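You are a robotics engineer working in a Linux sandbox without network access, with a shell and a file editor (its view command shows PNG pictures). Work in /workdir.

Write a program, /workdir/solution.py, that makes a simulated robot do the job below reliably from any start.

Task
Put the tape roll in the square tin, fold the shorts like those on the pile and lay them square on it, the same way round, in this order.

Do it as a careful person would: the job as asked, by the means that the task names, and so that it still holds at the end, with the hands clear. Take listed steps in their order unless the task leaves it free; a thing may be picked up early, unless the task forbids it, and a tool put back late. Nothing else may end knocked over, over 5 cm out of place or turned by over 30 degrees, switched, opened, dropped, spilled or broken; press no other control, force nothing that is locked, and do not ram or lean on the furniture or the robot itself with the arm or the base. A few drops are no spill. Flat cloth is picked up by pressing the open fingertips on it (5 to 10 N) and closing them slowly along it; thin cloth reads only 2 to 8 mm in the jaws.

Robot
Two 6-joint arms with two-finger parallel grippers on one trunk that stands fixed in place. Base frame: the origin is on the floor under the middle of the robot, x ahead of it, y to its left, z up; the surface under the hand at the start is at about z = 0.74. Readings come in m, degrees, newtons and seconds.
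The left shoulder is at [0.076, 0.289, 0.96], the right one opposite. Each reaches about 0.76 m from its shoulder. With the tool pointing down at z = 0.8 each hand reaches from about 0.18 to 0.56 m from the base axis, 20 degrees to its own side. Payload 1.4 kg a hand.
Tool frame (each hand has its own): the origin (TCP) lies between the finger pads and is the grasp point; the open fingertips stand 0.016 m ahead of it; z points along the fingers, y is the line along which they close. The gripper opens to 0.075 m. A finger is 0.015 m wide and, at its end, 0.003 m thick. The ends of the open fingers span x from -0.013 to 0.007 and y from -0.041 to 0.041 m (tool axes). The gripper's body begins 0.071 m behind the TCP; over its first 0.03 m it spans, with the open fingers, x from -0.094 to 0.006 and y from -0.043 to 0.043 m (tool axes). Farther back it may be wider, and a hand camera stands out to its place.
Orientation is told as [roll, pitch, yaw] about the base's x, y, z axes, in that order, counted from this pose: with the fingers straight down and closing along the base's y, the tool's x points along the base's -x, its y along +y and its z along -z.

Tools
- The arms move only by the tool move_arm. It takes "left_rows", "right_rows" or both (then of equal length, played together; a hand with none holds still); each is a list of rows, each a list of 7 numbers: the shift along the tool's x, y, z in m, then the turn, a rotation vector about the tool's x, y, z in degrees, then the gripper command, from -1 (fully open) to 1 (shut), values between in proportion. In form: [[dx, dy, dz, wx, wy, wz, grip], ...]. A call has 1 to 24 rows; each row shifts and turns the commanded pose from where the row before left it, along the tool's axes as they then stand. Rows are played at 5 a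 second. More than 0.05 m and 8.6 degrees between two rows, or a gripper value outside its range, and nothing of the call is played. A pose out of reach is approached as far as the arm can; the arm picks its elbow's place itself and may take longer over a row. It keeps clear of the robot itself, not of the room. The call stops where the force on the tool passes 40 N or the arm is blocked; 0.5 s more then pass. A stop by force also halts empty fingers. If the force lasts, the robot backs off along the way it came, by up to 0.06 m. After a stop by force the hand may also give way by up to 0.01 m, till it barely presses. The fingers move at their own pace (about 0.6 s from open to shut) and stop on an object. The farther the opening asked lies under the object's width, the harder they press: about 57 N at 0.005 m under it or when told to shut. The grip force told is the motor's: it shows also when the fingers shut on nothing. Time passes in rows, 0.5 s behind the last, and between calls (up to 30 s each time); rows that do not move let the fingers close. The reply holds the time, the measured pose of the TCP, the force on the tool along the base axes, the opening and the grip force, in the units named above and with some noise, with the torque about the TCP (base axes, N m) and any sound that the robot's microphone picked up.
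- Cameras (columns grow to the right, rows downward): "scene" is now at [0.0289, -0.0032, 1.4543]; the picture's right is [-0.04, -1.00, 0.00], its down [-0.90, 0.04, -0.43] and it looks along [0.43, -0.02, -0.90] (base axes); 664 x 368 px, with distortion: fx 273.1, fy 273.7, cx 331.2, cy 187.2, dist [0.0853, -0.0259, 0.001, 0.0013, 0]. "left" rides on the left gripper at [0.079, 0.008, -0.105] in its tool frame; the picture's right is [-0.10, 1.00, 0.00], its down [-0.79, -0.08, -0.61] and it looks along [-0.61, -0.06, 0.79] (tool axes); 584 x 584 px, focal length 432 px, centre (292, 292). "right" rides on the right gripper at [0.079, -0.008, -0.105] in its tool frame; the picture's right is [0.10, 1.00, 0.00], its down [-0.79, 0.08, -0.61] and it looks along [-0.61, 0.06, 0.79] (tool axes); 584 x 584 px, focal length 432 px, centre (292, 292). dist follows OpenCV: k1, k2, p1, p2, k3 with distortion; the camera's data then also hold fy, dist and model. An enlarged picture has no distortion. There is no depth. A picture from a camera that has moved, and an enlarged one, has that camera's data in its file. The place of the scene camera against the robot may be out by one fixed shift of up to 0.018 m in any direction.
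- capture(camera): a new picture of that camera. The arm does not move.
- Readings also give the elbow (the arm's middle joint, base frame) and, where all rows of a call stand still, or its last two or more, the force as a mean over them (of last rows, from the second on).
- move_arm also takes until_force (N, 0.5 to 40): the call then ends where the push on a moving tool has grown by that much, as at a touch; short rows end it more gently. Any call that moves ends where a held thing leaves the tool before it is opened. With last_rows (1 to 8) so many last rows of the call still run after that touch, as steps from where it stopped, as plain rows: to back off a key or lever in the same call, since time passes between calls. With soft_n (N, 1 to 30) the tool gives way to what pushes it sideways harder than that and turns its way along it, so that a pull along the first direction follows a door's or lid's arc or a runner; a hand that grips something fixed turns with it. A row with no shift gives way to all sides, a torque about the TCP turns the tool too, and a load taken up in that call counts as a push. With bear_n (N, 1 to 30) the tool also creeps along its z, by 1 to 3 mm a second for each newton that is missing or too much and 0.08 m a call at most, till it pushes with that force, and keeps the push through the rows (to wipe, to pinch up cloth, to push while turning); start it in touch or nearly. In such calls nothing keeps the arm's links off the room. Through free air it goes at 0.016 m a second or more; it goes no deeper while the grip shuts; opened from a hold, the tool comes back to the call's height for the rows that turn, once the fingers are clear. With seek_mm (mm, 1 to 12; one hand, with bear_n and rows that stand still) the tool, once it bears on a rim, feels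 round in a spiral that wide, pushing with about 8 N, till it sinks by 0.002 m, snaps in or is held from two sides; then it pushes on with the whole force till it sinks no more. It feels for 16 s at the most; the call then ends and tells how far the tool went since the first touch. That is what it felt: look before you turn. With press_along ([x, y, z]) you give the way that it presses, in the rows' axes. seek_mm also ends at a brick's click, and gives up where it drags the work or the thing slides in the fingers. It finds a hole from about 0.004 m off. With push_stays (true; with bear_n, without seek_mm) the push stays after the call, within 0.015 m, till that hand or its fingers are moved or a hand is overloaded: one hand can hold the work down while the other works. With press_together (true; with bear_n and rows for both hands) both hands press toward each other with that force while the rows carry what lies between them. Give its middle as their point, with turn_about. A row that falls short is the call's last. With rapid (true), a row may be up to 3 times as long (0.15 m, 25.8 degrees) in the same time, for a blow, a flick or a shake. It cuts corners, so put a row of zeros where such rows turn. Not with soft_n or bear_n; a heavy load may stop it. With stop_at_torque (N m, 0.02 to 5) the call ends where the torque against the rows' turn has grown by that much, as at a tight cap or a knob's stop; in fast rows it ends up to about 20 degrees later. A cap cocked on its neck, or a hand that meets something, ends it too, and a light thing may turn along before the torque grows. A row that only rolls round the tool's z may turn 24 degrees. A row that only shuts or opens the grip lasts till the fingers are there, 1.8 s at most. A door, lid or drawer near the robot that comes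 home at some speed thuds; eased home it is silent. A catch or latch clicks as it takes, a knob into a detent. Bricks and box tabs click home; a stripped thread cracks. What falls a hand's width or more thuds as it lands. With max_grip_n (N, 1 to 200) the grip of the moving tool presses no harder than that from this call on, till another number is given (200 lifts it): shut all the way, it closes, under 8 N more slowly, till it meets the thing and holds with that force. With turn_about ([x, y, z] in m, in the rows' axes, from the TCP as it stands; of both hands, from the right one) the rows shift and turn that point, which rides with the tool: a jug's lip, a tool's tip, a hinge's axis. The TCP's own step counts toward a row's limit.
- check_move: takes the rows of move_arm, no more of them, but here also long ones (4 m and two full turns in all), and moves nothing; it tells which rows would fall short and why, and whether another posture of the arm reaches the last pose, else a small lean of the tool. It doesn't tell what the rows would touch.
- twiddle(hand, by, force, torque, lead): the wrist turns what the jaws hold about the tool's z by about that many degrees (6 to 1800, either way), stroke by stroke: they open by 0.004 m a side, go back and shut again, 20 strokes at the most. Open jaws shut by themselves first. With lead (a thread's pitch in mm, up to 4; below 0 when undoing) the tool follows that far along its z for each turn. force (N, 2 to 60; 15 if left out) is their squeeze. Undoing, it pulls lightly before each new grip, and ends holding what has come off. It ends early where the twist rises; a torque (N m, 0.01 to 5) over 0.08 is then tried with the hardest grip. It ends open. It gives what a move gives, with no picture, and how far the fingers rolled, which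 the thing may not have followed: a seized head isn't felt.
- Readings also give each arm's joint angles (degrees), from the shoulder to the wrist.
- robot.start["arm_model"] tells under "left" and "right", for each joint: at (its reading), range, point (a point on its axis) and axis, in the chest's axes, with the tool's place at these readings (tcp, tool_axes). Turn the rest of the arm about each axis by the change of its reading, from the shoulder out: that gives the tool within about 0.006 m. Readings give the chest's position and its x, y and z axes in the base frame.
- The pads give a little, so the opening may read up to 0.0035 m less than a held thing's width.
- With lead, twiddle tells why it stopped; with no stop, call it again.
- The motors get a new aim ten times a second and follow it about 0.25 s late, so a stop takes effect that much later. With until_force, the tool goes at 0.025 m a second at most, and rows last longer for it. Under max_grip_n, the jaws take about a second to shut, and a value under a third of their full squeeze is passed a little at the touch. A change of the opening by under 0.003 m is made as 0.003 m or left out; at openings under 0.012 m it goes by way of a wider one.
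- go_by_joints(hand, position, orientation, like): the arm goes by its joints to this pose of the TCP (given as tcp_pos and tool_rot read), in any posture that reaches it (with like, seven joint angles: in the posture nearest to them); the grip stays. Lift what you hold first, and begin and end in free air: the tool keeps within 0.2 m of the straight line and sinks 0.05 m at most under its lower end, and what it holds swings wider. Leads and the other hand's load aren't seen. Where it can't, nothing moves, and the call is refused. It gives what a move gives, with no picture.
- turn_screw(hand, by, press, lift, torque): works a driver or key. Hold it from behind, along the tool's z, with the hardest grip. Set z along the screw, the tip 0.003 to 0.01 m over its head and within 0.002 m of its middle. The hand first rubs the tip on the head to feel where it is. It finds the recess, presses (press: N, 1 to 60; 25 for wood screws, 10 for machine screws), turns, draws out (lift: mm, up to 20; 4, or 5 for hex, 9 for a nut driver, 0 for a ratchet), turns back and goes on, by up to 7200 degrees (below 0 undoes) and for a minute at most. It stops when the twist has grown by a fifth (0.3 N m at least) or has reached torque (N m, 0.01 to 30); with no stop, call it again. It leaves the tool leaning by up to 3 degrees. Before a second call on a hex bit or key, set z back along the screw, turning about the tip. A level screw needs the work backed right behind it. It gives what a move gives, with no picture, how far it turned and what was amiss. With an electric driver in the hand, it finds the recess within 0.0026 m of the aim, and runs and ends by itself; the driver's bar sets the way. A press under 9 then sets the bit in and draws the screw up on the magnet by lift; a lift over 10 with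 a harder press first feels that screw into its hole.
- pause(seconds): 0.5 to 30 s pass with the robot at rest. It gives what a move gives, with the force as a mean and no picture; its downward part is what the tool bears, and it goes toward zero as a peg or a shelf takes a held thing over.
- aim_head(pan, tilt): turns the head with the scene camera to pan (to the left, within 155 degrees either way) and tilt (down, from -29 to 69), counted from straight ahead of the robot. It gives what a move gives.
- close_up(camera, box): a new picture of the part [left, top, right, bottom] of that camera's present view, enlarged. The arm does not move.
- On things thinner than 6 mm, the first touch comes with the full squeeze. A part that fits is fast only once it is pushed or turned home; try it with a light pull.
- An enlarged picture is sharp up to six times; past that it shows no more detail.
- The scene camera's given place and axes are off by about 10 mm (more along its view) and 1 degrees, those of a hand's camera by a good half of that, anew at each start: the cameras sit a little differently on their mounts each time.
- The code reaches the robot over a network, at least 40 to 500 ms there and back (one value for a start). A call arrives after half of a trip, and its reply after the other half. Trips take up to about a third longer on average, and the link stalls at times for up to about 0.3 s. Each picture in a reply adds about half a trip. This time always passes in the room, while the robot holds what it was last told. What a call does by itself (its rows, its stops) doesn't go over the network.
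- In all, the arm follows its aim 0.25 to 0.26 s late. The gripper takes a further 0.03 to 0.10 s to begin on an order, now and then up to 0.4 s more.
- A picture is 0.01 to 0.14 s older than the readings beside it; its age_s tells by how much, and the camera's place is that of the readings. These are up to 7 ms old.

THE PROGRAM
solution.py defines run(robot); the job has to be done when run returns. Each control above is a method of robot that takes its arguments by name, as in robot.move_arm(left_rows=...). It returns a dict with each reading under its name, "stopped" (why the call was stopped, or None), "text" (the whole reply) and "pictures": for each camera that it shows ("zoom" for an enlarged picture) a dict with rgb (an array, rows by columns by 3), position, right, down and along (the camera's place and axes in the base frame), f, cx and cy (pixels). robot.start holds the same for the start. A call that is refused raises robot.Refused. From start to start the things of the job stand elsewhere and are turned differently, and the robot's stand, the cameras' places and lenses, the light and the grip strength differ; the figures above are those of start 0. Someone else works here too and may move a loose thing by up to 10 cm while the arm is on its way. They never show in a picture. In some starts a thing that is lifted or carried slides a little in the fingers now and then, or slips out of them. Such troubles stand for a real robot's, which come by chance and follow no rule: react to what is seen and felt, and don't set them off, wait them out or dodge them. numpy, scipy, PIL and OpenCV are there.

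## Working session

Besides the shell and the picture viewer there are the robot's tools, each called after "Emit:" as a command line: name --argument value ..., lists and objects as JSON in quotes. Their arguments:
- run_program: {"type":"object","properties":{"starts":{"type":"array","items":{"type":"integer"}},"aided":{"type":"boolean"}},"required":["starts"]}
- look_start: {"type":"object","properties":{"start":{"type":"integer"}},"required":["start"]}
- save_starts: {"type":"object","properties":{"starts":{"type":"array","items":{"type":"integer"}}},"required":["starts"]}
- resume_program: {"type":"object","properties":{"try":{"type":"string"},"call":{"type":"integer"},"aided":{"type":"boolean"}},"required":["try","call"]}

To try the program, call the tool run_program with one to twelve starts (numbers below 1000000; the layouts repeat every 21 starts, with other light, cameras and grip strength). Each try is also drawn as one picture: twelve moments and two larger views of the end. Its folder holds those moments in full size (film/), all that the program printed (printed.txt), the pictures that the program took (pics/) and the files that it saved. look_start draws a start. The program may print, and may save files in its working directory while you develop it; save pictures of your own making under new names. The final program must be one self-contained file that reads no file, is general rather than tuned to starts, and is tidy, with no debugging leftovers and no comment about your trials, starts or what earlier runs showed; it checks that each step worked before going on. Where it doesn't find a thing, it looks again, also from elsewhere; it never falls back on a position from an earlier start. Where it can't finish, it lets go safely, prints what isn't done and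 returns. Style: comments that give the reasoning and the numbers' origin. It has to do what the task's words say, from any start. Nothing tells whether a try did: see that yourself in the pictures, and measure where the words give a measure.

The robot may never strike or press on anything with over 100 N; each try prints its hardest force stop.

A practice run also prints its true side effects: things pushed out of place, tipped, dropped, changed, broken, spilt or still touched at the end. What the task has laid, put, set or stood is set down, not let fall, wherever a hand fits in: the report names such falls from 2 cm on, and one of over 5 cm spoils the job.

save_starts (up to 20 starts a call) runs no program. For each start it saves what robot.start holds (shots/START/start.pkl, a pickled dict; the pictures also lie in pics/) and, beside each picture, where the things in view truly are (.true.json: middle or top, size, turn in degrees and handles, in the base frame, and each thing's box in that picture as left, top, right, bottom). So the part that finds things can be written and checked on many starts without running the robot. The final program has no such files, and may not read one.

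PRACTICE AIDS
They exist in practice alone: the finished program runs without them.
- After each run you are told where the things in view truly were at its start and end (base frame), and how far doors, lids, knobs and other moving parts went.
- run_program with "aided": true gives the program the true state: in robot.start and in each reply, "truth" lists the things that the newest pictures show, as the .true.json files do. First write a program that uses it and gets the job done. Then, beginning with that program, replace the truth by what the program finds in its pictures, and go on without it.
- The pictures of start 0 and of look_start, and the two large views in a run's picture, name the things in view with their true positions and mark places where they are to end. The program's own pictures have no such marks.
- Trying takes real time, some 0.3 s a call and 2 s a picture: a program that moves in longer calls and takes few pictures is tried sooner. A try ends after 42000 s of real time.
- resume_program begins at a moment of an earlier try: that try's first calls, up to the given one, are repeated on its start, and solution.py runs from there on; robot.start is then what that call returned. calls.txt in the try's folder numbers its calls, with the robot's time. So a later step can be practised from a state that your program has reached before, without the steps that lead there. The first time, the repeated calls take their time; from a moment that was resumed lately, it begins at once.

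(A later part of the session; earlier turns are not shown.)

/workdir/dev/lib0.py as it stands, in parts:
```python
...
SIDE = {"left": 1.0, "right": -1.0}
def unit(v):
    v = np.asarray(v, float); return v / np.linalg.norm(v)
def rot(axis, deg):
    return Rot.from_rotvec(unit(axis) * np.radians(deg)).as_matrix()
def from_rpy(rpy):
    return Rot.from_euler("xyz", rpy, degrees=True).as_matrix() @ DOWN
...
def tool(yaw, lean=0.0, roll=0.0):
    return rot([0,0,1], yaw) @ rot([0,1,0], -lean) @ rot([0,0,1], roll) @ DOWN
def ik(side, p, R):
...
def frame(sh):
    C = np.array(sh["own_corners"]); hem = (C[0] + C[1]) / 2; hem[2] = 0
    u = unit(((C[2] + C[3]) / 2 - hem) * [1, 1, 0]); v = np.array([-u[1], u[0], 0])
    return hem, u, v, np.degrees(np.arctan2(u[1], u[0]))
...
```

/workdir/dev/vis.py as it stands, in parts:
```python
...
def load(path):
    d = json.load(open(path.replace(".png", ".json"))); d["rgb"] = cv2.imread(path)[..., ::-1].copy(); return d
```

View /workdir/m0.png

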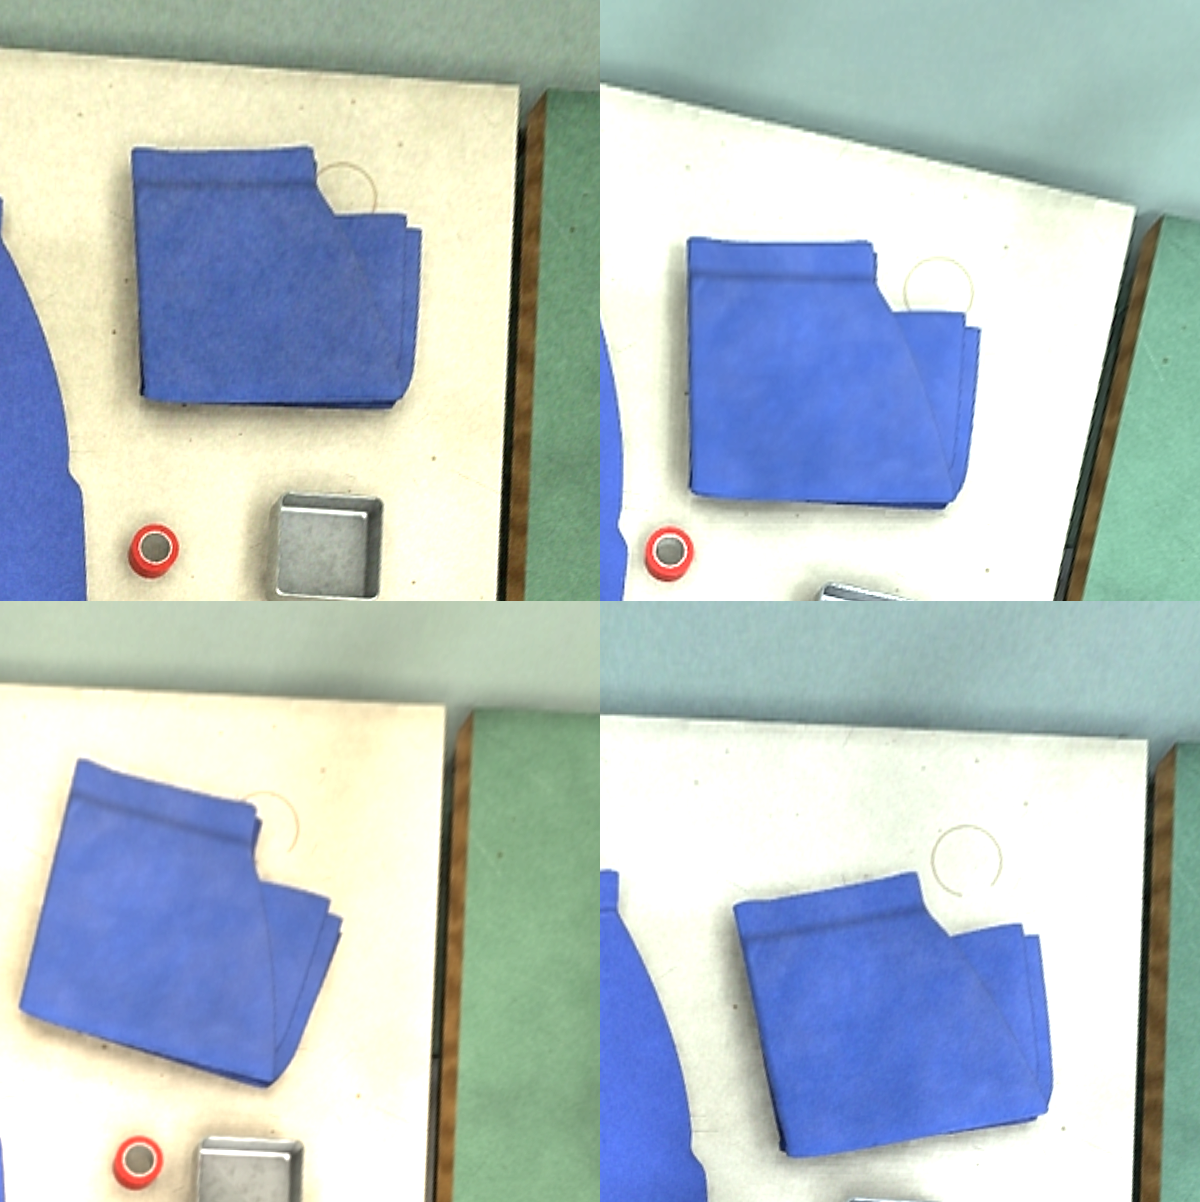

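```bash
cd /workdir; cat > dev/t2.py <<'E'
import json, numpy as np, pickle
exec(open('dev/lib0.py').read())
for s in range(20):
    T=json.load(open(f'shots/{s}/pics/000_scene.true.json'))['things']
    sh=[t for t in T if t['name']=='blue work shorts'][0]
    hem,u,v,psi=frame(sh)
    r=lambda h,p: np.hypot(p[0]-0.06,p[1]-0.3*SIDE[h])
    P=lambda a,b: hem+a*u+b*v
    pl=[t for t in T if t['name'].startswith('folded')]
    o=f"{s:2d} hem={hem[:2].round(3)} psi={psi:5.1f} L: HL {r('left',P(0.02,.31)):.2f} OL {r('left',P(.2,.29)):.2f} WL {r('left',P(.46,.19)):.2f} C {r('left',P(.2,0)):.2f} HR {r('left',P(.02,-.31)):.2f} OR {r('left',P(.2,-.29)):.2f} WR {r('left',P(.46,-.19)):.2f} | R: OR {r('right',P(.2,-.29)):.2f} WR {r('right',P(.46,-.19)):.2f}"
    if pl:
        t=max(pl,key=lambda t:t['centre'][2]); a=np.radians(t['yaw']+90); U=np.array([np.cos(a),np.sin(a),0]); V=np.array([-U[1],U[0],0]); c=np.array(t['centre'])
        o+=f" | pile {t['yaw']+90:4.0f} L {r('left',c-.139*U+.15*V):.2f}-{r('left',c+.139*U+.15*V):.2f} R {r('right',c-.139*U-.13*V):.2f}-{r('right',c+.139*U-.13*V):.2f}"
    print(o)
E
python3 dev/t2.py
```

```text
 0 hem=[0.296 0.198] psi= -3.1 L: HL 0.34 OL 0.49 WL 0.71 C 0.45 HR 0.48 OR 0.58 WR 0.76 | R: OR 0.46 WR 0.74 | pile    2 L 0.67-0.88 R 0.51-0.77
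 1 hem=[0.269 0.255] psi= -2.7 L: HL 0.36 OL 0.48 WL 0.69 C 0.41 HR 0.42 OR 0.52 WR 0.71 | R: OR 0.47 WR 0.74 | pile    0 L 0.57-0.80 R 0.43-0.70
 2 hem=[0.275 0.266] psi=-13.0 L: HL 0.40 OL 0.52 WL 0.71 C 0.42 HR 0.38 OR 0.50 WR 0.70 | R: OR 0.42 WR 0.68 | pile    0 L 0.56-0.76 R 0.37-0.64
 3 hem=[0.214 0.186] psi= -3.3 L: HL 0.27 OL 0.41 WL 0.63 C 0.38 HR 0.45 OR 0.53 WR 0.69 | R: OR 0.38 WR 0.66 | pile    3 L 0.61-0.81 R 0.43-0.70
 4 hem=[0.286 0.28 ] psi= -3.7 L: HL 0.39 OL 0.51 WL 0.71 C 0.43 HR 0.40 OR 0.52 WR 0.71 | R: OR 0.49 WR 0.76 | pile  -12 L 0.61-0.87 R 0.44-0.72
 5 hem=[0.214 0.282] psi= -2.8 L: HL 0.35 OL 0.45 WL 0.64 C 0.35 HR 0.36 OR 0.46 WR 0.65 | R: OR 0.44 WR 0.71 | pile  -14 L 0.55-0.81 R 0.35-0.63
 6 hem=[0.296 0.16 ] psi=  2.2 L: HL 0.30 OL 0.45 WL 0.69 C 0.46 HR 0.52 OR 0.62 WR 0.77 | R: OR 0.48 WR 0.76 | pile   16 L 0.68-0.84 R 0.56-0.80
 7 hem=[0.277 0.29 ] psi= 10.1 L: HL 0.35 OL 0.48 WL 0.69 C 0.41 HR 0.43 OR 0.53 WR 0.71 | R: OR 0.58 WR 0.85
 8 hem=[0.246 0.276] psi= 13.6 L: HL 0.31 OL 0.44 WL 0.65 C 0.38 HR 0.42 OR 0.52 WR 0.69 | R: OR 0.56 WR 0.84
 9 hem=[0.187 0.174] psi= -2.5 L: HL 0.24 OL 0.37 WL 0.60 C 0.35 HR 0.46 OR 0.53 WR 0.67 | R: OR 0.36 WR 0.64 | pile   11 L 0.59-0.73 R 0.39-0.63
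10 hem=[0.271 0.274] psi= -2.6 L: HL 0.37 OL 0.49 WL 0.69 C 0.41 HR 0.40 OR 0.51 WR 0.70 | R: OR 0.48 WR 0.76 | pile    6 L 0.58-0.78 R 0.44-0.71
11 hem=[0.255 0.306] psi=  1.1 L: HL 0.38 OL 0.49 WL 0.68 C 0.40 HR 0.38 OR 0.49 WR 0.68 | R: OR 0.51 WR 0.78
12 hem=[0.306 0.226] psi=  4.8 L: HL 0.34 OL 0.48 WL 0.71 C 0.45 HR 0.48 OR 0.58 WR 0.75 | R: OR 0.53 WR 0.81
13 hem=[0.194 0.184] psi=  4.2 L: HL 0.24 OL 0.36 WL 0.59 C 0.35 HR 0.46 OR 0.53 WR 0.66 | R: OR 0.41 WR 0.69 | pile   21 L 0.61-0.74 R 0.49-0.73
14 hem=[0.282 0.234] psi= -0.2 L: HL 0.34 OL 0.48 WL 0.69 C 0.43 HR 0.45 OR 0.55 WR 0.73 | R: OR 0.49 WR 0.76
15 hem=[0.294 0.173] psi=-13.3 L: HL 0.37 OL 0.51 WL 0.73 C 0.46 HR 0.47 OR 0.58 WR 0.76 | R: OR 0.39 WR 0.66 | pile    5 L 0.65-0.82 R 0.44-0.69
16 hem=[0.212 0.166] psi= -4.6 L: HL 0.26 OL 0.40 WL 0.63 C 0.38 HR 0.47 OR 0.55 WR 0.70 | R: OR 0.37 WR 0.64 | pile   -3 L 0.58-0.79 R 0.36-0.63
17 hem=[0.243 0.248] psi= -9.3 L: HL 0.36 OL 0.47 WL 0.67 C 0.39 HR 0.39 OR 0.50 WR 0.68 | R: OR 0.40 WR 0.67 | pile    1 L 0.57-0.78 R 0.39-0.66
18 hem=[0.228 0.203] psi= -1.4 L: HL 0.29 OL 0.42 WL 0.64 C 0.38 HR 0.45 OR 0.53 WR 0.69 | R: OR 0.42 WR 0.69 | pile    7 L 0.61-0.80 R 0.46-0.73
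19 hem=[0.294 0.293] psi=  4.5 L: HL 0.38 OL 0.51 WL 0.71 C 0.43 HR 0.42 OR 0.54 WR 0.73 | R: OR 0.56 WR 0.83
```

```bash
cd /workdir; python3 - <<'E'
s=open('dev/lib0.py').read()
head=s[:s.index('KNOWN = ')]
open('dev/lib1.py','w').write(head+'''
Z = np.array([0, 0, 1.0]); TABLE = 0.74
def ok(h, p, R, Lmax=0.50):
    q, L = ik(h, p, R)
    return L <= Lmax and abs(q[3]) < 86 and abs(q[4]) < 86 and abs(q[5]) < 116 and q[2] < 172 and -85 < q[1] < 116
def radial(h, p): return unit([p[0] - 0.06, p[1] - 0.3 * SIDE[h], 0])
def radius(h, p): return np.hypot(p[0] - 0.06, p[1] - 0.3 * SIDE[h])
def leaned(h, p, R0, least=0.0, Lmax=0.495):
    ax = np.cross(radial(h, p), Z)
    for a in np.arange(least, 110, 1.0):
        R = rot(ax, a) @ R0
        if ok(h, p, R, Lmax): return R
    print("no lean", h, p); return R0
def things(r):
    t = r.get("truth", [])
    return t["things"] if isinstance(t, dict) else t
def truth(r, name): return [t for t in things(r) if t["name"] == name][0]
def frame(sh):
    C = np.array(sh["own_corners"]); hem = (C[0] + C[1]) / 2; hem[2] = 0
    u = unit(((C[2] + C[3]) / 2 - hem) * [1, 1, 0]); v = np.array([-u[1], u[0], 0])
    return hem, u, v, np.degrees(np.arctan2(u[1], u[0]))
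def give(h, p, F):
    return 0.004 + F / np.interp(radius(h, p), [0.2, 0.31, 0.37, 0.5, 0.62], [1200, 800, 550, 340, 280])
def gripval(w): return float(np.clip(1 - 2 * w / 0.075, -1, 1))
def slerp(A, B, t): return A @ Rot.from_rotvec(t * Rot.from_matrix(A.T @ B).as_rotvec()).as_matrix()
def angle(A, B): return np.degrees(Rot.from_matrix(A.T @ B).magnitude())
def at(p, z): return np.array([p[0], p[1], z])
def tip(R):
    """TCP -> middle of the lowest edge of the fingertips"""
    x = np.clip(-0.003 - 0.1 * R[2, 0], -0.013, 0.007)
    return R @ [x, 0, 0.016]
def level_pose(h, p, jaw, signs=(1, -1), depth=0.03):
    for lean in sorted(np.arange(-70, 71, 2), key=abs):
        best = None
        for s in signs:
            y = s * np.asarray(jaw); R = rot(y, lean) @ np.column_stack([np.cross(y, -Z), y, -Z])
            if (R @ [0.079, 0, -0.105])[2] > 0.017 and all(ok(h, at(p, z) - tip(R), R) for z in (TABLE - depth, TABLE + 0.05)):
                q6 = abs(ik(h, at(p, TABLE), R)[0][5])
                if best is None or q6 < best[0]: best = (q6, R)
        if best: return best[1]
    print("no level pose", h, p, jaw)

class Bot:
    def __init__(s, robot):
        s.robot = robot; s.last = robot.start
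        if "left_tcp_pos" not in s.last: s.last = robot.pause(seconds=0.5)
        s.cmd = {h: s.pose(h) for h in SIDE}
        s.grip = {h: -1.0 if s.last[h + "_width"] > 0.06 else 1.0 for h in SIDE}
        s.t0 = time.time()
    def pose(s, h): return np.array(s.last[h + "_tcp_pos"]), from_rpy(s.last[h + "_tool_rot"])
    def log(s, tag, hs=("left", "right")):
        r = s.last
        for h in hs:
            p, R = s.pose(h); cp, cR = s.cmd[h]
            print(f"[{r['time']:.1f}] {tag} {h[0]} p={np.round(p,3)} err={np.round((p-cp)*1000)} rerr={np.round(Rot.from_matrix(R@cR.T).as_rotvec(degrees=True))} F={np.round(r[h+'_force'])} w={r[h+'_width']*1000:.1f} {r['stopped'] or ''}")
    def play(s, paths, **kw):
        n = len(next(iter(paths.values()))); k = 3 if kw.get("rapid") else 1
        fine = {h: [] for h in paths}; prev = dict(s.cmd)
        for i in range(n):
            m = int(np.ceil(max(max(np.linalg.norm(P[i][0] - prev[h][0]) / (0.049 * k), angle(P[i][1], prev[h][1]) / (8.5 * k), 1e-6) for h, P in paths.items())))
            for h, P in paths.items():
                (p, R), (q, Q, g) = prev[h], P[i]
                fine[h] += [(p + (q - p) * j / m, slerp(R, Q, j / m), g) for j in range(1, m + 1)]
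                prev[h] = (q, Q)
        n = len(next(iter(fine.values())))
        for h, path in fine.items():
            for q, Q, g in path:
                if not ok(h, q, Q, 0.515): print("UNREACHABLE", h, q, ik(h, q, Q))
        for i in range(0, n, 24):
            args = {}
            for h, path in fine.items():
                p, R = s.cmd[h]; rows = []
                for q, Q, g in path[i:i+24]:
                    rows.append([*(R.T @ (q - p)), *Rot.from_matrix(R.T @ Q).as_rotvec(degrees=True), g])
                    p, R = q, Q; s.grip[h] = g
                s.cmd[h] = (p, R); args[h + "_rows"] = [[float(v) for v in r] for r in rows]
            s.last = s.robot.move_arm(**args, **kw)
            short = [k for k in s.last if "out of reach" in k or "clear of" in k]
            if s.last["stopped"] or short:
                print("NOTE", s.last["stopped"], [(k, s.last[k]) for k in short])
                for h in paths: s.cmd[h] = s.pose(h)
                return False
        return True
    def line(s, h, goal, n, arc=False):
        p, R = s.cmd[h]; q = np.array(goal[0], float); Q = goal[1] if len(goal) > 1 and goal[1] is not None else R
        grip = goal[2] if len(goal) > 2 else s.grip[h]; path = []
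        o = np.array([0.06, 0.3 * SIDE[h], 0])
        cyl = lambda v: np.array([np.hypot(*(v - o)[:2]), np.arctan2((v - o)[1], (v - o)[0]), v[2]])
        for t in np.arange(1, n + 1) / n:
            if arc:
                r, a, z = cyl(p) + t * (cyl(q) - cyl(p)); v = o + [r * np.cos(a), r * np.sin(a), z]
            else: v = p + t * (q - p)
            path.append((v, slerp(R, Q, t), grip))
        return path
    def go(s, goals, step=0.045, turn=8.0, arc=False, hold=0, **kw):
        n = 1
        for h, g in goals.items():
            p, R = s.cmd[h]
            n = max(n, np.linalg.norm(g[0] - p) / step, angle(R, g[1]) / turn if len(g) > 1 and g[1] is not None else 0)
        paths = {h: s.line(h, g, int(np.ceil(n)), arc) for h, g in goals.items()}
        return s.play({h: P + [P[-1]] * hold for h, P in paths.items()}, **kw)
    def fly(s, goals, **kw): return s.go(goals, step=0.09, turn=20, arc=True, rapid=True, **kw)
    def park(s, hs=("left", "right")):
        goals = {}
        for h in hs:
            a = 75 * SIDE[h]
            goals[h] = (np.array([0.06 + 0.3 * np.cos(np.radians(a)), 0.3 * SIDE[h] + 0.3 * np.sin(np.radians(a)), 1.0]), tool(a, 10))
        s.fly(goals)
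    def look(s, tag="", box=None):
        r = s.robot.capture(camera="scene") if box is None else s.robot.close_up(camera="scene", box=box)
        for t in things(r):
            if "blue work" in t["name"]: print("T", tag, {k: t[k] for k in t if k not in ("name", "box", "corners")})
        return r

def pinch(b, specs, n=9):
    """specs: hand -> dict(p, R, w, F, z, drift)"""
    pre = {}
    for h, sp in specs.items():
        pre[h] = (at(sp["p"], sp.get("z", TABLE + 0.004)) - tip(sp["R"]) + 0.02 * Z, sp["R"], gripval(sp["w"]))
    b.fly({h: (g[0] + 0.05 * Z, g[1], g[2]) for h, g in pre.items()})
    b.go(pre, step=0.025)
    paths = {}
    for h, sp in specs.items():
        p, R, g = pre[h]; off = b.pose(h)[0] - p
        q = p - (0.02 + give(h, p, sp["F"])) * Z - off * [0.7, 0.7, 0]
        path = [(p + (q - p) * t, R, g) for t in (0.15, 0.3, 0.45, 0.6, 0.8, 1.0, 1.01)]
        for i, t in enumerate(np.arange(1, n + 1) / n):
            path.append((q + sp.get("drift", 0) * t + 0.0005 * (i % 2) * Z, R, gripval(sp["w"] * (1 - t))))
        paths[h] = path + [path[-1]]
    b.play(paths); b.log("shut", specs)
def release(b, hs, w=0.04, up=0.08):
    paths = {}
    for h in hs:
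        p, R = b.cmd[h]; g = gripval(w)
        paths[h] = [(p, R, g), (p + 0.001 * Z, R, g), (p + 0.002 * Z, R, g)] + [(p + (0.5 * Z - 0.5 * R[:, 2]) * up * t, R, g) for t in (0.25, 0.6, 1)]
    b.play(paths)
''')
E
cat > dev/q1.py <<'E'

def stroke(b, src, dst, inward, height, Rend=None):
    c = src + 0.022 * inward
    R0 = level_pose("left", c, inward)
    pinch(b, {"left": dict(p=c, R=R0, w=0.06, F=7)})
    R1 = leaned("left", at(dst, 0.775), R0 if Rend is None else Rend)
    path = []
    n = int(np.linalg.norm(dst - src) / 0.033)
    for t in np.linspace(0, 1, n):
        z = 0.785 + (height * (1 - abs(2 * t - 1)) if height > 0.15 else height * min(1, 5 * t, 5 * (1 - t)))
        p = at(c + (dst - c) * t, z)
        path.append((p, leaned("left", p, slerp(R0, R1, t)), 1.0))
    path.append((at(dst, 0.775), R1, 1.0))
    b.play({"left": path}); b.log("over", ["left"])
    b.robot.capture(camera="right")
    release(b, ["left"])

def run(robot):
    b = Bot(robot)
    robot.aim_head(pan=10, tilt=60)
    hem, u, v, psi = frame(truth(robot.start, "blue work shorts"))
    P = lambda a, c: hem + a * u + c * v
    k = int(np.argmin([np.linalg.norm(hem[:2] - q) for q in ([0.187, 0.174], [0.194, 0.184], [0.212, 0.166], [0.214, 0.186])]))
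    print("variant", k)
    BOX = [150, 70, 470, 290]
    b.fly({"right": (np.array([0.36, -0.36, 0.9]), tool(80, 75))})
    if k < 2:
        stroke(b, P(0.2, 0.29), P(0.2, -0.275), -v, (0.05, 0.24)[k])
    elif k == 2:
        stroke(b, P(0.03, 0.315), P(0.03, -0.295), -v, 0.05)
        b.park(["left"]); r = b.look("one", BOX)
        WL = at(truth(r, "blue work shorts")["own_corners"][3], 0)
        stroke(b, WL - 0.015 * u, P(0.45, -0.185), -v, 0.05)
    else:
        stroke(b, P(0.45, 0.2), P(0.45, -0.185), -v, 0.05)
        b.park(["left"]); r = b.look("one", BOX)
        HL = at(truth(r, "blue work shorts")["own_corners"][0], 0)
        stroke(b, HL + 0.015 * u, P(0.02, -0.295), -v, 0.16)
    b.park(["left"]); b.look("folded", BOX)
    if k % 2 == 0:
        F = 12 if k == 0 else 20
        sp = {"left": dict(p=P(0.2, -0.02), w=0.075, F=F), "right": dict(p=P(0.2, -0.26), w=0.075, F=F)}; jaw = u
    else:
        sp = {"left": dict(p=P(0.2, -0.02), w=0.075, F=10), "right": dict(p=P(0.2, -0.267), w=0.075, F=10)}; jaw = v
    for h in sp: sp[h]["R"] = level_pose(h, sp[h]["p"], jaw, depth=0.05)
    pinch(b, sp)
    robot.capture(camera="left"); robot.capture(camera="right")
    b.go({h: (at(sp[h]["p"], 0.83),) for h in sp}, step=0.03); b.log("lift")
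    robot.capture(camera="left"); robot.capture(camera="right"); b.look("lift", BOX)
    paths = {h: [] for h in sp}
    for h in sp:
        for t in np.linspace(0.1, 1, 10):
            p = at(sp[h]["p"] + 0.2 * t * u, 0.83 + 0.26 * t); paths[h].append((p, leaned(h, p, rot(v, -50 * t) @ sp[h]["R"]), 1.0))
    b.play(paths); b.log("hang"); b.look("hang")
    paths = {h: [] for h in sp}
    for h in sp:
        for a, z in [(0.2, 1.05), (0.2, 1.01)] + [(0.2 - 0.27 * t, 1.01 - 0.22 * t) for t in np.linspace(0.125, 1, 8)] + [(-0.08, 0.78)]:
            p = at(sp[h]["p"] + a * u, z); paths[h].append((p, leaned(h, p, rot(v, -(25 + 25 * (z - 0.78) / 0.3)) @ sp[h]["R"]), 1.0))
    b.play(paths); b.log("laid")
    release(b, sp)
    b.park(); b.look("end", BOX)
E
cat dev/lib1.py dev/q1.py > solution.py
cat > dev/dry.py <<'E'
"""dry run of solution.py with a perfect kinematic robot, to catch errors and unreachable rows"""
import sys, json, pickle, numpy as np
src=open('solution.py').read(); ns={}; exec(src,ns)
from scipy.spatial.transform import Rotation as Rot
class Fake:
    class Refused(Exception): pass
    def __init__(s,k):
        s.start=pickle.load(open(f'shots/{k}/start.pkl','rb')); s.T=json.load(open(f'shots/{k}/pics/000_scene.true.json'))['things']
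        s.start['truth']=s.T; s.r=dict(s.start); s.t=0
        s.P={h:(np.array(s.r[h+'_tcp_pos']),ns['from_rpy'](s.r[h+'_tool_rot'])) for h in ('left','right')}
    def move_arm(s,left_rows=None,right_rows=None,rapid=False,**kw):
        k=3 if rapid else 1; s.r=dict(s.r)
        for h,rows in (('left',left_rows),('right',right_rows)):
            if not rows: continue
            assert len(rows)<=24
            p,R=s.P[h]
            for r in rows:
                assert np.linalg.norm(r[:3])<=0.05*k and np.linalg.norm(r[3:6])<=8.6*k and -1<=r[6]<=1,r
                p=p+R@r[:3]; R=R@Rot.from_rotvec(r[3:6],degrees=True).as_matrix()
            s.P[h]=(p,R); s.r[h+'_tcp_pos']=list(p); s.r[h+'_tool_rot']=list(Rot.from_matrix(R@ns['DOWN']).as_euler('xyz',degrees=True)); s.r[h+'_width']=max(0.004,(1-rows[-1][6])*0.0375); n=len(rows)
        s.t+=0.2*n+0.8; s.r['time']=s.t
        return s.r
    def __getattr__(s,n): return lambda **kw: s.r
for k in sys.argv[1:]:
    print('==',k); ns['run'](Fake(int(k)))
E
python3 dev/dry.py 9 13 16 3 | grep -v "^T "
```

```text
== 9
variant 0
UNREACHABLE right [ 0.36 -0.36  0.9 ] (array([ -37.05876666,   41.31851577,   94.8529838 ,  103.32941911,
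         59.33859484, -153.12978062]), np.float64(0.39232439700964905))
[9.4] shut l p=[0.396 0.433 0.744] err=[ 0. -0.  0.] rerr=[0. 0. 0.] F=[ 0. -0.  0.] w=4.0 
[13.8] over l p=[ 0.375 -0.11   0.775] err=[0. 0. 0.] rerr=[ 0. -0.  0.] F=[ 0. -0.  0.] w=4.0 
UNREACHABLE right [ 0.37161513 -0.33505675  0.89222222] (array([ -30.23835174,   32.83225103,  100.95776173,   85.65115676,
         59.15866384, -134.308857  ]), np.float64(0.3739130236602337))
[26.6] shut l p=[0.386 0.148 0.736] err=[-0.  0.  0.] rerr=[0. 0. 0.] F=[ 0. -0.  0.] w=4.0 
[26.6] shut r p=[ 0.375 -0.098  0.734] err=[0. 0. 0.] rerr=[-0. -0.  0.] F=[ 0. -0. -0.] w=4.0 
[28.2] lift l p=[0.386 0.145 0.83 ] err=[-0.  0.  0.] rerr=[0. 0. 0.] F=[ 0. -0.  0.] w=4.0 
[28.2] lift r p=[ 0.375 -0.095  0.83 ] err=[0. 0. 0.] rerr=[-0. -0.  0.] F=[ 0. -0. -0.] w=4.0 
[31.0] hang l p=[0.586 0.136 1.09 ] err=[0. 0. 0.] rerr=[ 0. -0.  0.] F=[ 0. -0.  0.] w=4.0 
[31.0] hang r p=[ 0.575 -0.103  1.09 ] err=[0. 0. 0.] rerr=[-0. -0.  0.] F=[ 0. -0. -0.] w=4.0 
[34.0] laid l p=[0.306 0.149 0.78 ] err=[-0.  0.  0.] rerr=[-0.  0.  0.] F=[ 0. -0.  0.] w=4.0 
[34.0] laid r p=[ 0.295 -0.091  0.78 ] err=[-0.  0. -0.] rerr=[-0. -0.  0.] F=[ 0. -0. -0.] w=4.0 
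== 13
variant 1
UNREACHABLE right [ 0.36 -0.36  0.9 ] (array([ -37.05876666,   41.31851577,   94.8529838 ,  103.32941911,
         59.33859484, -153.12978062]), np.float64(0.39232439700964905))
[9.4] shut l p=[0.371 0.466 0.745] err=[0. 0. 0.] rerr=[ 0.  0. -0.] F=[ 0.  0. -0.] w=4.0 
[13.8] over l p=[ 0.414 -0.075  0.775] err=[0. 0. 0.] rerr=[-0.  0.  0.] F=[ 0.  0. -0.] w=4.0 
[26.0] shut l p=[0.392 0.179 0.74 ] err=[0. 0. 0.] rerr=[0. 0. 0.] F=[ 0.  0. -0.] w=4.0 
[26.0] shut r p=[ 0.41  -0.067  0.735] err=[ 0. -0.  0.] rerr=[ 0. -0.  0.] F=[-1.  0.  1.] w=4.0 
[27.6] lift l p=[0.395 0.179 0.83 ] err=[0. 0. 0.] rerr=[0. 0. 0.] F=[ 0.  0. -0.] w=4.0 
[27.6] lift r p=[ 0.413 -0.067  0.83 ] err=[ 0. -0.  0.] rerr=[ 0. -0.  0.] F=[-1.  0.  1.] w=4.0 
[30.4] hang l p=[0.594 0.194 1.09 ] err=[0. 0. 0.] rerr=[ 0. -0.  0.] F=[ 0.  0. -0.] w=4.0 
[30.4] hang r p=[ 0.613 -0.052  1.09 ] err=[ 0. -0.  0.] rerr=[0. 0. 0.] F=[-1.  0.  1.] w=4.0 
[33.6] laid l p=[0.315 0.173 0.78 ] err=[-0.  0.  0.] rerr=[ 0. -0.  0.] F=[ 0.  0. -0.] w=4.0 
[33.6] laid r p=[ 0.333 -0.073  0.78 ] err=[ 0. -0.  0.] rerr=[ 0. -0.  0.] F=[-1.  0.  1.] w=4.0 
== 16
variant 2
UNREACHABLE right [ 0.36 -0.36  0.9 ] (array([ -37.05876666,   41.31851577,   94.8529838 ,  103.32941911,
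         59.33859484, -153.12978062]), np.float64(0.39232439700964905))
[9.4] shut l p=[0.262 0.456 0.749] err=[ 0. -0.  0.] rerr=[0. 0. 0.] F=[ 1. -0.  1.] w=4.0 
[14.0] over l p=[ 0.218 -0.13   0.775] err=[0. 0. 0.] rerr=[0. 0. 0.] F=[ 1. -0.  1.] w=4.0 
[26.6] shut l p=[0.683 0.304 0.732] err=[-0.  0.  0.] rerr=[-0.  0.  0.] F=[ 1. -0.  1.] w=4.0 
[30.0] over l p=[ 0.646 -0.054  0.775] err=[-0.  0.  0.] rerr=[-0.  0.  0.] F=[ 1. -0.  1.] w=4.0 
UNREACHABLE right [ 0.37200267 -0.33695204  0.89222222] (array([ -30.49737984,   33.06878447,  100.59149433,   85.91529502,
         59.08563147, -134.3177185 ]), np.float64(0.37504804717054363))
[43.0] shut l p=[0.41  0.133 0.718] err=[-0.  0.  0.] rerr=[0. 0. 0.] F=[ 1. -0.  1.] w=4.0 
[43.0] shut r p=[ 0.39  -0.112  0.719] err=[0. 0. 0.] rerr=[-0. -0.  0.] F=[-0.  0.  0.] w=4.0 
[44.6] lift l p=[0.41 0.13 0.83] err=[-0.  0.  0.] rerr=[0. 0. 0.] F=[ 1. -0.  1.] w=4.0 
[44.6] lift r p=[ 0.39  -0.109  0.83 ] err=[0. 0. 0.] rerr=[-0. -0.  0.] F=[-0.  0.  0.] w=4.0 
[47.4] hang l p=[0.609 0.114 1.09 ] err=[-0.  0.  0.] rerr=[-0. -0.  0.] F=[ 1. -0.  1.] w=4.0 
[47.4] hang r p=[ 0.59  -0.125  1.09 ] err=[0. 0. 0.] rerr=[-0. -0.  0.] F=[-0.  0.  0.] w=4.0 
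[50.4] laid l p=[0.33  0.137 0.78 ] err=[-0.  0. -0.] rerr=[0. 0. 0.] F=[ 1. -0.  1.] w=4.0 
[50.4] laid r p=[ 0.311 -0.102  0.78 ] err=[-0.  0.  0.] rerr=[-0. -0.  0.] F=[-0.  0.  0.] w=4.0 
== 3
variant 3
UNREACHABLE right [ 0.36 -0.36  0.9 ] (array([ -37.05876666,   41.31851577,   94.8529838 ,  103.32941911,
         59.33859484, -153.12978062]), np.float64(0.392324397009649))
[9.6] shut l p=[0.67  0.338 0.733] err=[0. 0. 0.] rerr=[0. 0. 0.] F=[ 0.  1. -1.] w=4.0 
[13.0] over l p=[ 0.652 -0.025  0.775] err=[ 0. -0.  0.] rerr=[-0. -0. -0.] F=[ 0.  1. -1.] w=4.0 
[24.8] shut l p=[0.242 0.48  0.749] err=[-0.  0.  0.] rerr=[ 0. -0.  0.] F=[ 0.  1. -1.] w=4.0 
[29.4] over l p=[ 0.217 -0.11   0.775] err=[-0.  0.  0.] rerr=[ 0. -0.  0.] F=[ 0.  1. -1.] w=4.0 
[41.6] shut l p=[0.409 0.155 0.737] err=[-0.  0.  0.] rerr=[ 0. -0. -0.] F=[ 0.  1. -1.] w=4.0 
[41.6] shut r p=[ 0.395 -0.092  0.736] err=[ 0. -0.  0.] rerr=[ 0. -0.  0.] F=[-1. -0. -0.] w=4.0 
[43.2] lift l p=[0.412 0.154 0.83 ] err=[-0.  0.  0.] rerr=[ 0. -0. -0.] F=[ 0.  1. -1.] w=4.0 
[43.2] lift r p=[ 0.398 -0.092  0.83 ] err=[ 0. -0.  0.] rerr=[ 0. -0.  0.] F=[-1. -0. -0.] w=4.0 
[46.0] hang l p=[0.612 0.143 1.09 ] err=[-0.  0.  0.] rerr=[-0. -0. -0.] F=[ 0.  1. -1.] w=4.0 
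[46.0] hang r p=[ 0.598 -0.104  1.09 ] err=[ 0. -0.  0.] rerr=[ 0. -0.  0.] F=[-1. -0. -0.] w=4.0 
[49.0] laid l p=[0.333 0.159 0.78 ] err=[-0.  0.  0.] rerr=[ 0.  0. -0.] F=[ 0.  1. -1.] w=4.0 
[49.0] laid r p=[ 0.318 -0.088  0.78 ] err=[ 0. -0.  0.] rerr=[ 0. -0.  0.] F=[-1. -0. -0.] w=4.0 
```

```bash
cd /workdir; sed -i 's/np.array(\[0.36, -0.36, 0.9\]), tool(80, 75)/np.array([0.34, -0.3, 0.85]), tool(70, 35)/' dev/q1.py; cat dev/lib1.py dev/q1.py > solution.py; python3 dev/dry.py 9 13 16 3 | grep -c UNREACH
```

```text
0
```

Emit:
run_program --starts '[9,13,16,3]' --aided true

```text
start 9: the program ran to its end; ended at 40 s after 25 calls; force stops 0; side effects: none; picture: runs/011_start9/film.png
truly, at the start (base frame, m): tape roll middle [0.24, -0.218, 0.749], turned -35.0 degrees; tin top [0.25, -0.324, 0.744], turned -4.0 degrees; blue work shorts middle [0.425, 0.165, 0.743], its own corners (two of the hem, then the upper outer ends) [[0.2, 0.491, 0.747], [0.174, -0.143, 0.746], [0.658, -0.043, 0.747], [0.673, 0.349, 0.751]], the middle of its top edge [0.666, 0.155, 0.742], 100% lying open; folded work shorts middle [0.508, -0.341, 0.764], turned -79.0 degrees; square tin middle [0.25, -0.324, 0.755], turned -4.0 degrees; folded work shorts middle [0.504, -0.346, 0.748], turned -81.0 degrees
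truly, at the end (base frame, m): tape roll middle [0.24, -0.218, 0.749], turned -35.0 degrees; tin top [0.25, -0.324, 0.744], turned -4.0 degrees; blue work shorts middle [0.454, -0.042, 0.753], its own corners (two of the hem, then the upper outer ends) [[0.437, -0.007, 0.751], [0.18, -0.129, 0.747], [0.653, -0.039, 0.745], [0.575, -0.166, 0.784]], the middle of its top edge [0.646, 0.006, 0.753], 34% lying open; square tin middle [0.25, -0.324, 0.755], turned -4.0 degrees
variant 0
[10.2] shut l p=[0.398 0.428 0.756] err=[ 5. -4. 12.] rerr=[-1. -1.  0.] F=[ 0. -0.  6.] w=2.4 
[14.8] over l p=[ 0.377 -0.106  0.779] err=[3. 4. 4.] rerr=[ 0. -0. -0.] F=[ 4. -4.  0.] w=2.4 
T folded {'centre': [0.423, 0.029, 0.747], 'top_z': 0.786, 'own_corners': [[0.355, 0.073, 0.751], [0.179, -0.137, 0.745], [0.653, -0.037, 0.746], [0.648, -0.022, 0.757]], 'lies_open': 0.49, 'neck': [0.659, 0.141, 0.773]}
NOTE stopped in row 10 (right hand): the held thing left the tool; the commanded pose is now the measured one []
[27.1] shut l p=[0.401 0.146 0.765] err=[0. 0. 0.] rerr=[0. 0. 0.] F=[-0. -1.  1.] w=50.5 stopped in row 10 (right hand): the held thing left the tool; the commanded pose is now the measured one
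[27.1] shut r p=[ 0.383 -0.092  0.762] err=[0. 0. 0.] rerr=[0. 0. 0.] F=[-1.  1.  1.] w=50.5 stopped in row 10 (right hand): the held thing left the tool; the commanded pose is now the measured one
[28.8] lift l p=[0.384 0.149 0.821] err=[-2.  3. -9.] rerr=[ 0.  1. -0.] F=[ 0.  1. -1.] w=0.0 
[28.8] lift r p=[ 0.375 -0.095  0.82 ] err=[ -1.  -1. -10.] rerr=[-0.  0.  0.] F=[ 4.  3. -3.] w=5.1 
T lift {'centre': [0.422, 0.021, 0.75], 'top_z': 0.83, 'own_corners': [[0.357, 0.07, 0.756], [0.179, -0.135, 0.745], [0.653, -0.038, 0.746], [0.628, -0.077, 0.748]], 'lies_open': 0.5, 'neck': [0.659, 0.112, 0.765]}
[32.2] hang l p=[0.583 0.134 1.088] err=[-3. -3. -2.] rerr=[-1.  0. -0.] F=[ 3. -2.  2.] w=0.0 
[32.2] hang r p=[ 0.567 -0.101  1.072] err=[ -9.   2. -18.] rerr=[-0.  3.  1.] F=[-6. -4. -4.] w=4.1 
T hang {'centre': [0.512, -0.044, 0.832], 'top_z': 1.073, 'own_corners': [[0.518, -0.066, 0.921], [0.179, -0.13, 0.747], [0.653, -0.039, 0.745], [0.664, -0.159, 0.816]], 'lies_open': 0.31, 'neck': [0.657, 0.021, 0.748]}
NOTE None [('left hand out of reach, approached as far as the arm can', 'row 10 (row 10: the arm would meet the other arm; short by 0.037 m and 2.0 degrees)')]
[35.0] laid l p=[0.346 0.147 0.807] err=[0. 0. 0.] rerr=[0. 0. 0.] F=[ 0. -0.  0.] w=0.0 
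[35.0] laid r p=[ 0.312 -0.09   0.794] err=[0. 0. 0.] rerr=[0. 0. 0.] F=[1. 0. 3.] w=4.1 
T end {'centre': [0.454, -0.042, 0.753], 'top_z': 0.806, 'own_corners': [[0.437, -0.007, 0.751], [0.18, -0.129, 0.747], [0.653, -0.039, 0.745], [0.575, -0.166, 0.784]], 'lies_open': 0.34, 'neck': [0.646, 0.006, 0.753]}

start 13: the program ran to its end; ended at 51 s after 25 calls; force stops 0; side effects: none; picture: runs/011_start13/film.png
truly, at the start (base frame, m): tape roll middle [0.353, -0.149, 0.749], turned -175.0 degrees; tin top [0.352, -0.365, 0.744], turned -85.0 degrees; blue work shorts middle [0.431, 0.203, 0.743], its own corners (two of the hem, then the upper outer ends) [[0.169, 0.501, 0.747], [0.219, -0.132, 0.746], [0.688, 0.024, 0.747], [0.656, 0.416, 0.751]], the middle of its top edge [0.672, 0.222, 0.742], 100% lying open; square tin middle [0.352, -0.365, 0.755], turned -85.0 degrees; folded work shorts middle [0.61, -0.281, 0.764], turned -69.0 degrees; folded work shorts middle [0.605, -0.285, 0.748], turned -72.0 degrees
truly, at the end (base frame, m): tape roll middle [0.355, -0.158, 0.749], turned -177.0 degrees; tin top [0.352, -0.365, 0.744], turned -85.0 degrees; blue work shorts middle [0.481, 0.197, 0.76], its own corners (two of the hem, then the upper outer ends) [[0.525, 0.19, 0.742], [0.56, 0.173, 0.741], [0.636, 0.242, 0.747], [0.615, 0.296, 0.775]], the middle of its top edge [0.506, 0.228, 0.742], 26% lying open; square tin middle [0.352, -0.365, 0.755], turned -85.0 degrees
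variant 1
[16.0] shut l p=[0.371 0.458 0.759] err=[ 2. -7. 14.] rerr=[-2. -0.  0.] F=[-0. -2.  9.] w=9.6 
[20.2] over l p=[ 0.414 -0.071  0.778] err=[1. 4. 3.] rerr=[0. 0. 0.] F=[-6.  7.  0.] w=8.1 
T folded {'centre': [0.444, 0.08, 0.749], 'top_z': 0.787, 'own_corners': [[0.454, 0.118, 0.762], [0.221, -0.131, 0.745], [0.686, 0.028, 0.746], [0.467, 0.181, 0.759]], 'lies_open': 0.5, 'neck': [0.654, 0.218, 0.758]}
[38.2] shut l p=[0.392 0.164 0.76 ] err=[  2. -16.  20.] rerr=[-4. -0. -0.] F=[-1. -1. 11.] w=7.5 
[38.2] shut r p=[ 0.411 -0.055  0.754] err=[ 1. 14. 19.] rerr=[3. 0. 0.] F=[-1.  0.  8.] w=0.0 
[40.1] lift l p=[0.393 0.175 0.821] err=[-2. -4. -9.] rerr=[-1.  1.  0.] F=[-4.  0. -3.] w=4.7 
[40.1] lift r p=[ 0.409 -0.066  0.824] err=[-5.  1. -6.] rerr=[-0.  1.  0.] F=[ 5.  4. -2.] w=0.0 
T lift {'centre': [0.438, 0.103, 0.758], 'top_z': 0.841, 'own_corners': [[0.45, 0.12, 0.797], [0.209, -0.091, 0.745], [0.672, 0.044, 0.747], [0.482, 0.177, 0.814]], 'lies_open': 0.46, 'neck': [0.646, 0.235, 0.757]}
[43.3] hang l p=[0.586 0.194 1.076] err=[ -8.  -0. -14.] rerr=[ 0.  4. -1.] F=[-7.  1. -5.] w=4.7 
[43.3] hang r p=[ 0.612 -0.049  1.078] err=[ -1.   3. -12.] rerr=[-0.  1.  1.] F=[-5. -3. -4.] w=0.0 
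T hang {'centre': [0.618, 0.2, 0.915], 'top_z': 1.103, 'own_corners': [[0.567, 0.187, 0.756], [0.569, 0.18, 0.741], [0.689, 0.247, 0.782], [0.676, 0.298, 0.841]], 'lies_open': 0.12, 'neck': [0.525, 0.213, 0.877]}
[46.6] laid l p=[0.328 0.17  0.788] err=[13. -3.  8.] rerr=[-1. -3.  0.] F=[ 1. -0.  2.] w=4.7 
[46.6] laid r p=[ 0.336 -0.075  0.778] err=[ 2. -2. -2.] rerr=[-0. -0. -0.] F=[ 3.  0. -0.] w=0.0 
T end {'centre': [0.481, 0.197, 0.76], 'top_z': 0.795, 'own_corners': [[0.525, 0.19, 0.742], [0.56, 0.173, 0.741], [0.636, 0.242, 0.747], [0.615, 0.296, 0.775]], 'lies_open': 0.26, 'neck': [0.506, 0.228, 0.742]}

start 16: the program crashed; ended at 25 s after 10 calls; force stops 0; side effects: none; picture: runs/011_start16/film.png
truly, at the start (base frame, m): tape roll middle [0.304, -0.264, 0.749], turned 5.0 degrees; tin top [0.284, -0.401, 0.744], turned -94.0 degrees; blue work shorts middle [0.449, 0.148, 0.743], its own corners (two of the hem, then the upper outer ends) [[0.236, 0.483, 0.747], [0.188, -0.15, 0.746], [0.675, -0.068, 0.747], [0.704, 0.324, 0.751]], the middle of its top edge [0.69, 0.13, 0.742], 100% lying open; square tin middle [0.284, -0.401, 0.755], turned -94.0 degrees; folded work shorts middle [0.541, -0.319, 0.764], turned -93.0 degrees; folded work shorts middle [0.532, -0.333, 0.748], turned -96.0 degrees
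truly, at the end (base frame, m): tape roll middle [0.304, -0.264, 0.749], turned 5.0 degrees; tin top [0.284, -0.401, 0.744], turned -94.0 degrees; blue work shorts middle [0.438, 0.013, 0.747], its own corners (two of the hem, then the upper outer ends) [[0.215, -0.128, 0.763], [0.188, -0.151, 0.743], [0.675, -0.067, 0.745], [0.673, -0.014, 0.754]], the middle of its top edge [0.683, 0.129, 0.755], 51% lying open; square tin middle [0.284, -0.401, 0.755], turned -94.0 degrees; folded work shorts middle [0.541, -0.319, 0.764], turned -93.0 degrees; folded work shorts middle [0.532, -0.333, 0.748], turned -96.0 degrees
variant 2
[14.8] shut l p=[0.262 0.45  0.757] err=[-1. -4.  8.] rerr=[-1.  0.  0.] F=[ 1. -0. 10.] w=8.7 
[19.3] over l p=[ 0.221 -0.128  0.78 ] err=[3. 2. 5.] rerr=[ 0. -0. -0.] F=[-1.  5.  2.] w=3.1 
T one {'centre': [0.438, 0.013, 0.747], 'top_z': 0.784, 'own_corners': [[0.215, -0.128, 0.763], [0.188, -0.151, 0.743], [0.675, -0.067, 0.745], [0.673, -0.014, 0.754]], 'lies_open': 0.51, 'neck': [0.683, 0.129, 0.755]}
no level pose left [ 0.65628044 -0.03472332  0.        ] [-0.08036746 -0.9967653  -0.        ]
Traceback (most recent call last):
  File "solution.py", line 204, in run
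    stroke(b, WL - 0.015 * u, P(0.45, -0.185), -v, 0.05)
    ~~~~~~^^^^^^^^^^^^^^^^^^^^^^^^^^^^^^^^^^^^^^^^^^^^^^
  File "solution.py", line 176, in stroke
    pinch(b, {"left": dict(p=c, R=R0, w=0.06, F=7)})
    ~~~~~^^^^^^^^^^^^^^^^^^^^^^^^^^^^^^^^^^^^^^^^^^^
  File "solution.py", line 154, in pinch
    pre[h] = (at(sp["p"], sp.get("z", TABLE + 0.004)) - tip(sp["R"]) + 0.02 * Z, sp["R"], gripval(sp["w"]))
                                                        ~~~^^^^^^^^^
  File "solution.py", line 65, in tip
    x = np.clip(-0.003 - 0.1 * R[2, 0], -0.013, 0.007)
                               ~^^^^^^
TypeError: 'NoneType' object is not subscriptable

start 3: the program ran to its end; ended at 68 s after 33 calls; force stops 0; side effects: none; picture: runs/011_start3/film.png
truly, at the start (base frame, m): tape roll middle [0.3, -0.24, 0.749], turned 80.0 degrees; tin top [0.298, -0.38, 0.744], turned -93.0 degrees; blue work shorts middle [0.451, 0.173, 0.743], its own corners (two of the hem, then the upper outer ends) [[0.231, 0.503, 0.747], [0.197, -0.131, 0.746], [0.682, -0.038, 0.747], [0.703, 0.354, 0.751]], the middle of its top edge [0.693, 0.16, 0.742], 100% lying open; square tin middle [0.298, -0.38, 0.755], turned -93.0 degrees; folded work shorts middle [0.597, -0.317, 0.764], turned -87.0 degrees; folded work shorts middle [0.592, -0.326, 0.748], turned -89.0 degrees
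truly, at the end (base frame, m): tape roll middle [0.3, -0.24, 0.749], turned 80.0 degrees; tin top [0.298, -0.38, 0.744], turned -93.0 degrees; blue work shorts middle [0.43, 0.025, 0.752], its own corners (two of the hem, then the upper outer ends) [[0.491, -0.131, 0.741], [0.478, -0.124, 0.756], [0.593, -0.033, 0.745], [0.565, -0.064, 0.76]], the middle of its top edge [0.593, 0.117, 0.766], 30% lying open; square tin middle [0.298, -0.38, 0.755], turned -93.0 degrees
variant 3
[11.7] shut l p=[0.679 0.329 0.754] err=[11. -5. 21.] rerr=[-1. -3. -1.] F=[ 1. -0.  4.] w=4.1 
[14.8] over l p=[ 0.646 -0.016  0.772] err=[-6.  9. -3.] rerr=[2. 2. 0.] F=[-9.  6.  2.] w=3.7 
T one {'centre': [0.474, 0.092, 0.747], 'top_z': 0.782, 'own_corners': [[0.45, 0.395, 0.75], [0.204, -0.128, 0.749], [0.685, -0.027, 0.746], [0.671, -0.016, 0.769]], 'lies_open': 0.69, 'neck': [0.693, 0.144, 0.759]}
[28.8] shut l p=[0.462 0.364 0.757] err=[ 4. -9. 15.] rerr=[-2. -1.  0.] F=[ 0. -2.  6.] w=2.6 
[33.0] over l p=[ 0.223 -0.104  0.781] err=[6. 5. 6.] rerr=[ 0. -0. -0.] F=[-0.  2.  1.] w=2.6 
T folded {'centre': [0.436, 0.02, 0.745], 'top_z': 0.772, 'own_corners': [[0.183, -0.125, 0.76], [0.204, -0.129, 0.743], [0.686, -0.027, 0.746], [0.649, -0.07, 0.762]], 'lies_open': 0.54, 'neck': [0.682, 0.103, 0.771]}
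[55.5] shut l p=[0.421 0.128 0.76 ] err=[ 14. -26.  23.] rerr=[-6. -3. -0.] F=[-2. -2.  8.] w=4.1 
[55.5] shut r p=[ 0.402 -0.065  0.76 ] err=[ 9. 28. 23.] rerr=[ 7. -2.  0.] F=[-3.  1.  8.] w=7.8 
[57.1] lift l p=[0.413 0.132 0.825] err=[  0. -22.  -5.] rerr=[-5.  0. -0.] F=[ 3. -5. -3.] w=4.1 
[57.1] lift r p=[ 0.404 -0.065  0.827] err=[ 6. 27. -3.] rerr=[ 6. -1.  0.] F=[ 0.  4. -3.] w=7.8 
T lift {'centre': [0.436, 0.023, 0.765], 'top_z': 0.839, 'own_corners': [[0.223, -0.125, 0.761], [0.238, -0.126, 0.741], [0.669, -0.025, 0.747], [0.631, -0.068, 0.761]], 'lies_open': 0.44, 'neck': [0.666, 0.104, 0.764]}
[60.1] hang l p=[0.604 0.117 1.067] err=[ -8. -26. -23.] rerr=[-2.  4. -4.] F=[ 1. -4. -1.] w=4.1 
[60.1] hang r p=[ 0.597 -0.081  1.077] err=[ -1.  23. -13.] rerr=[2. 2. 3.] F=[8. 8. 3.] w=7.8 
T hang {'centre': [0.62, 0.007, 0.974], 'top_z': 1.101, 'own_corners': [[0.566, -0.142, 0.867], [0.593, -0.137, 0.878], [0.624, -0.04, 0.844], [0.661, -0.083, 0.898]], 'lies_open': 0.13, 'neck': [0.665, 0.099, 0.866]}
[63.0] laid l p=[0.341 0.134 0.79 ] err=[  8. -25.   9.] rerr=[-5. -2. -2.] F=[ 1. -3.  2.] w=4.1 
[63.0] laid r p=[ 0.334 -0.058  0.796] err=[16. 30. 16.] rerr=[ 7. -3.  1.] F=[1. 3. 1.] w=7.8 
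T end {'centre': [0.43, 0.025, 0.752], 'top_z': 0.79, 'own_corners': [[0.491, -0.131, 0.741], [0.478, -0.124, 0.756], [0.593, -0.033, 0.745], [0.565, -0.064, 0.76]], 'lies_open': 0.3, 'neck': [0.593, 0.117, 0.766]}
```

```bash
ls /workdir/runs | tail -4
```

```text
011_start13
011_start16
011_start3
011_start9
```

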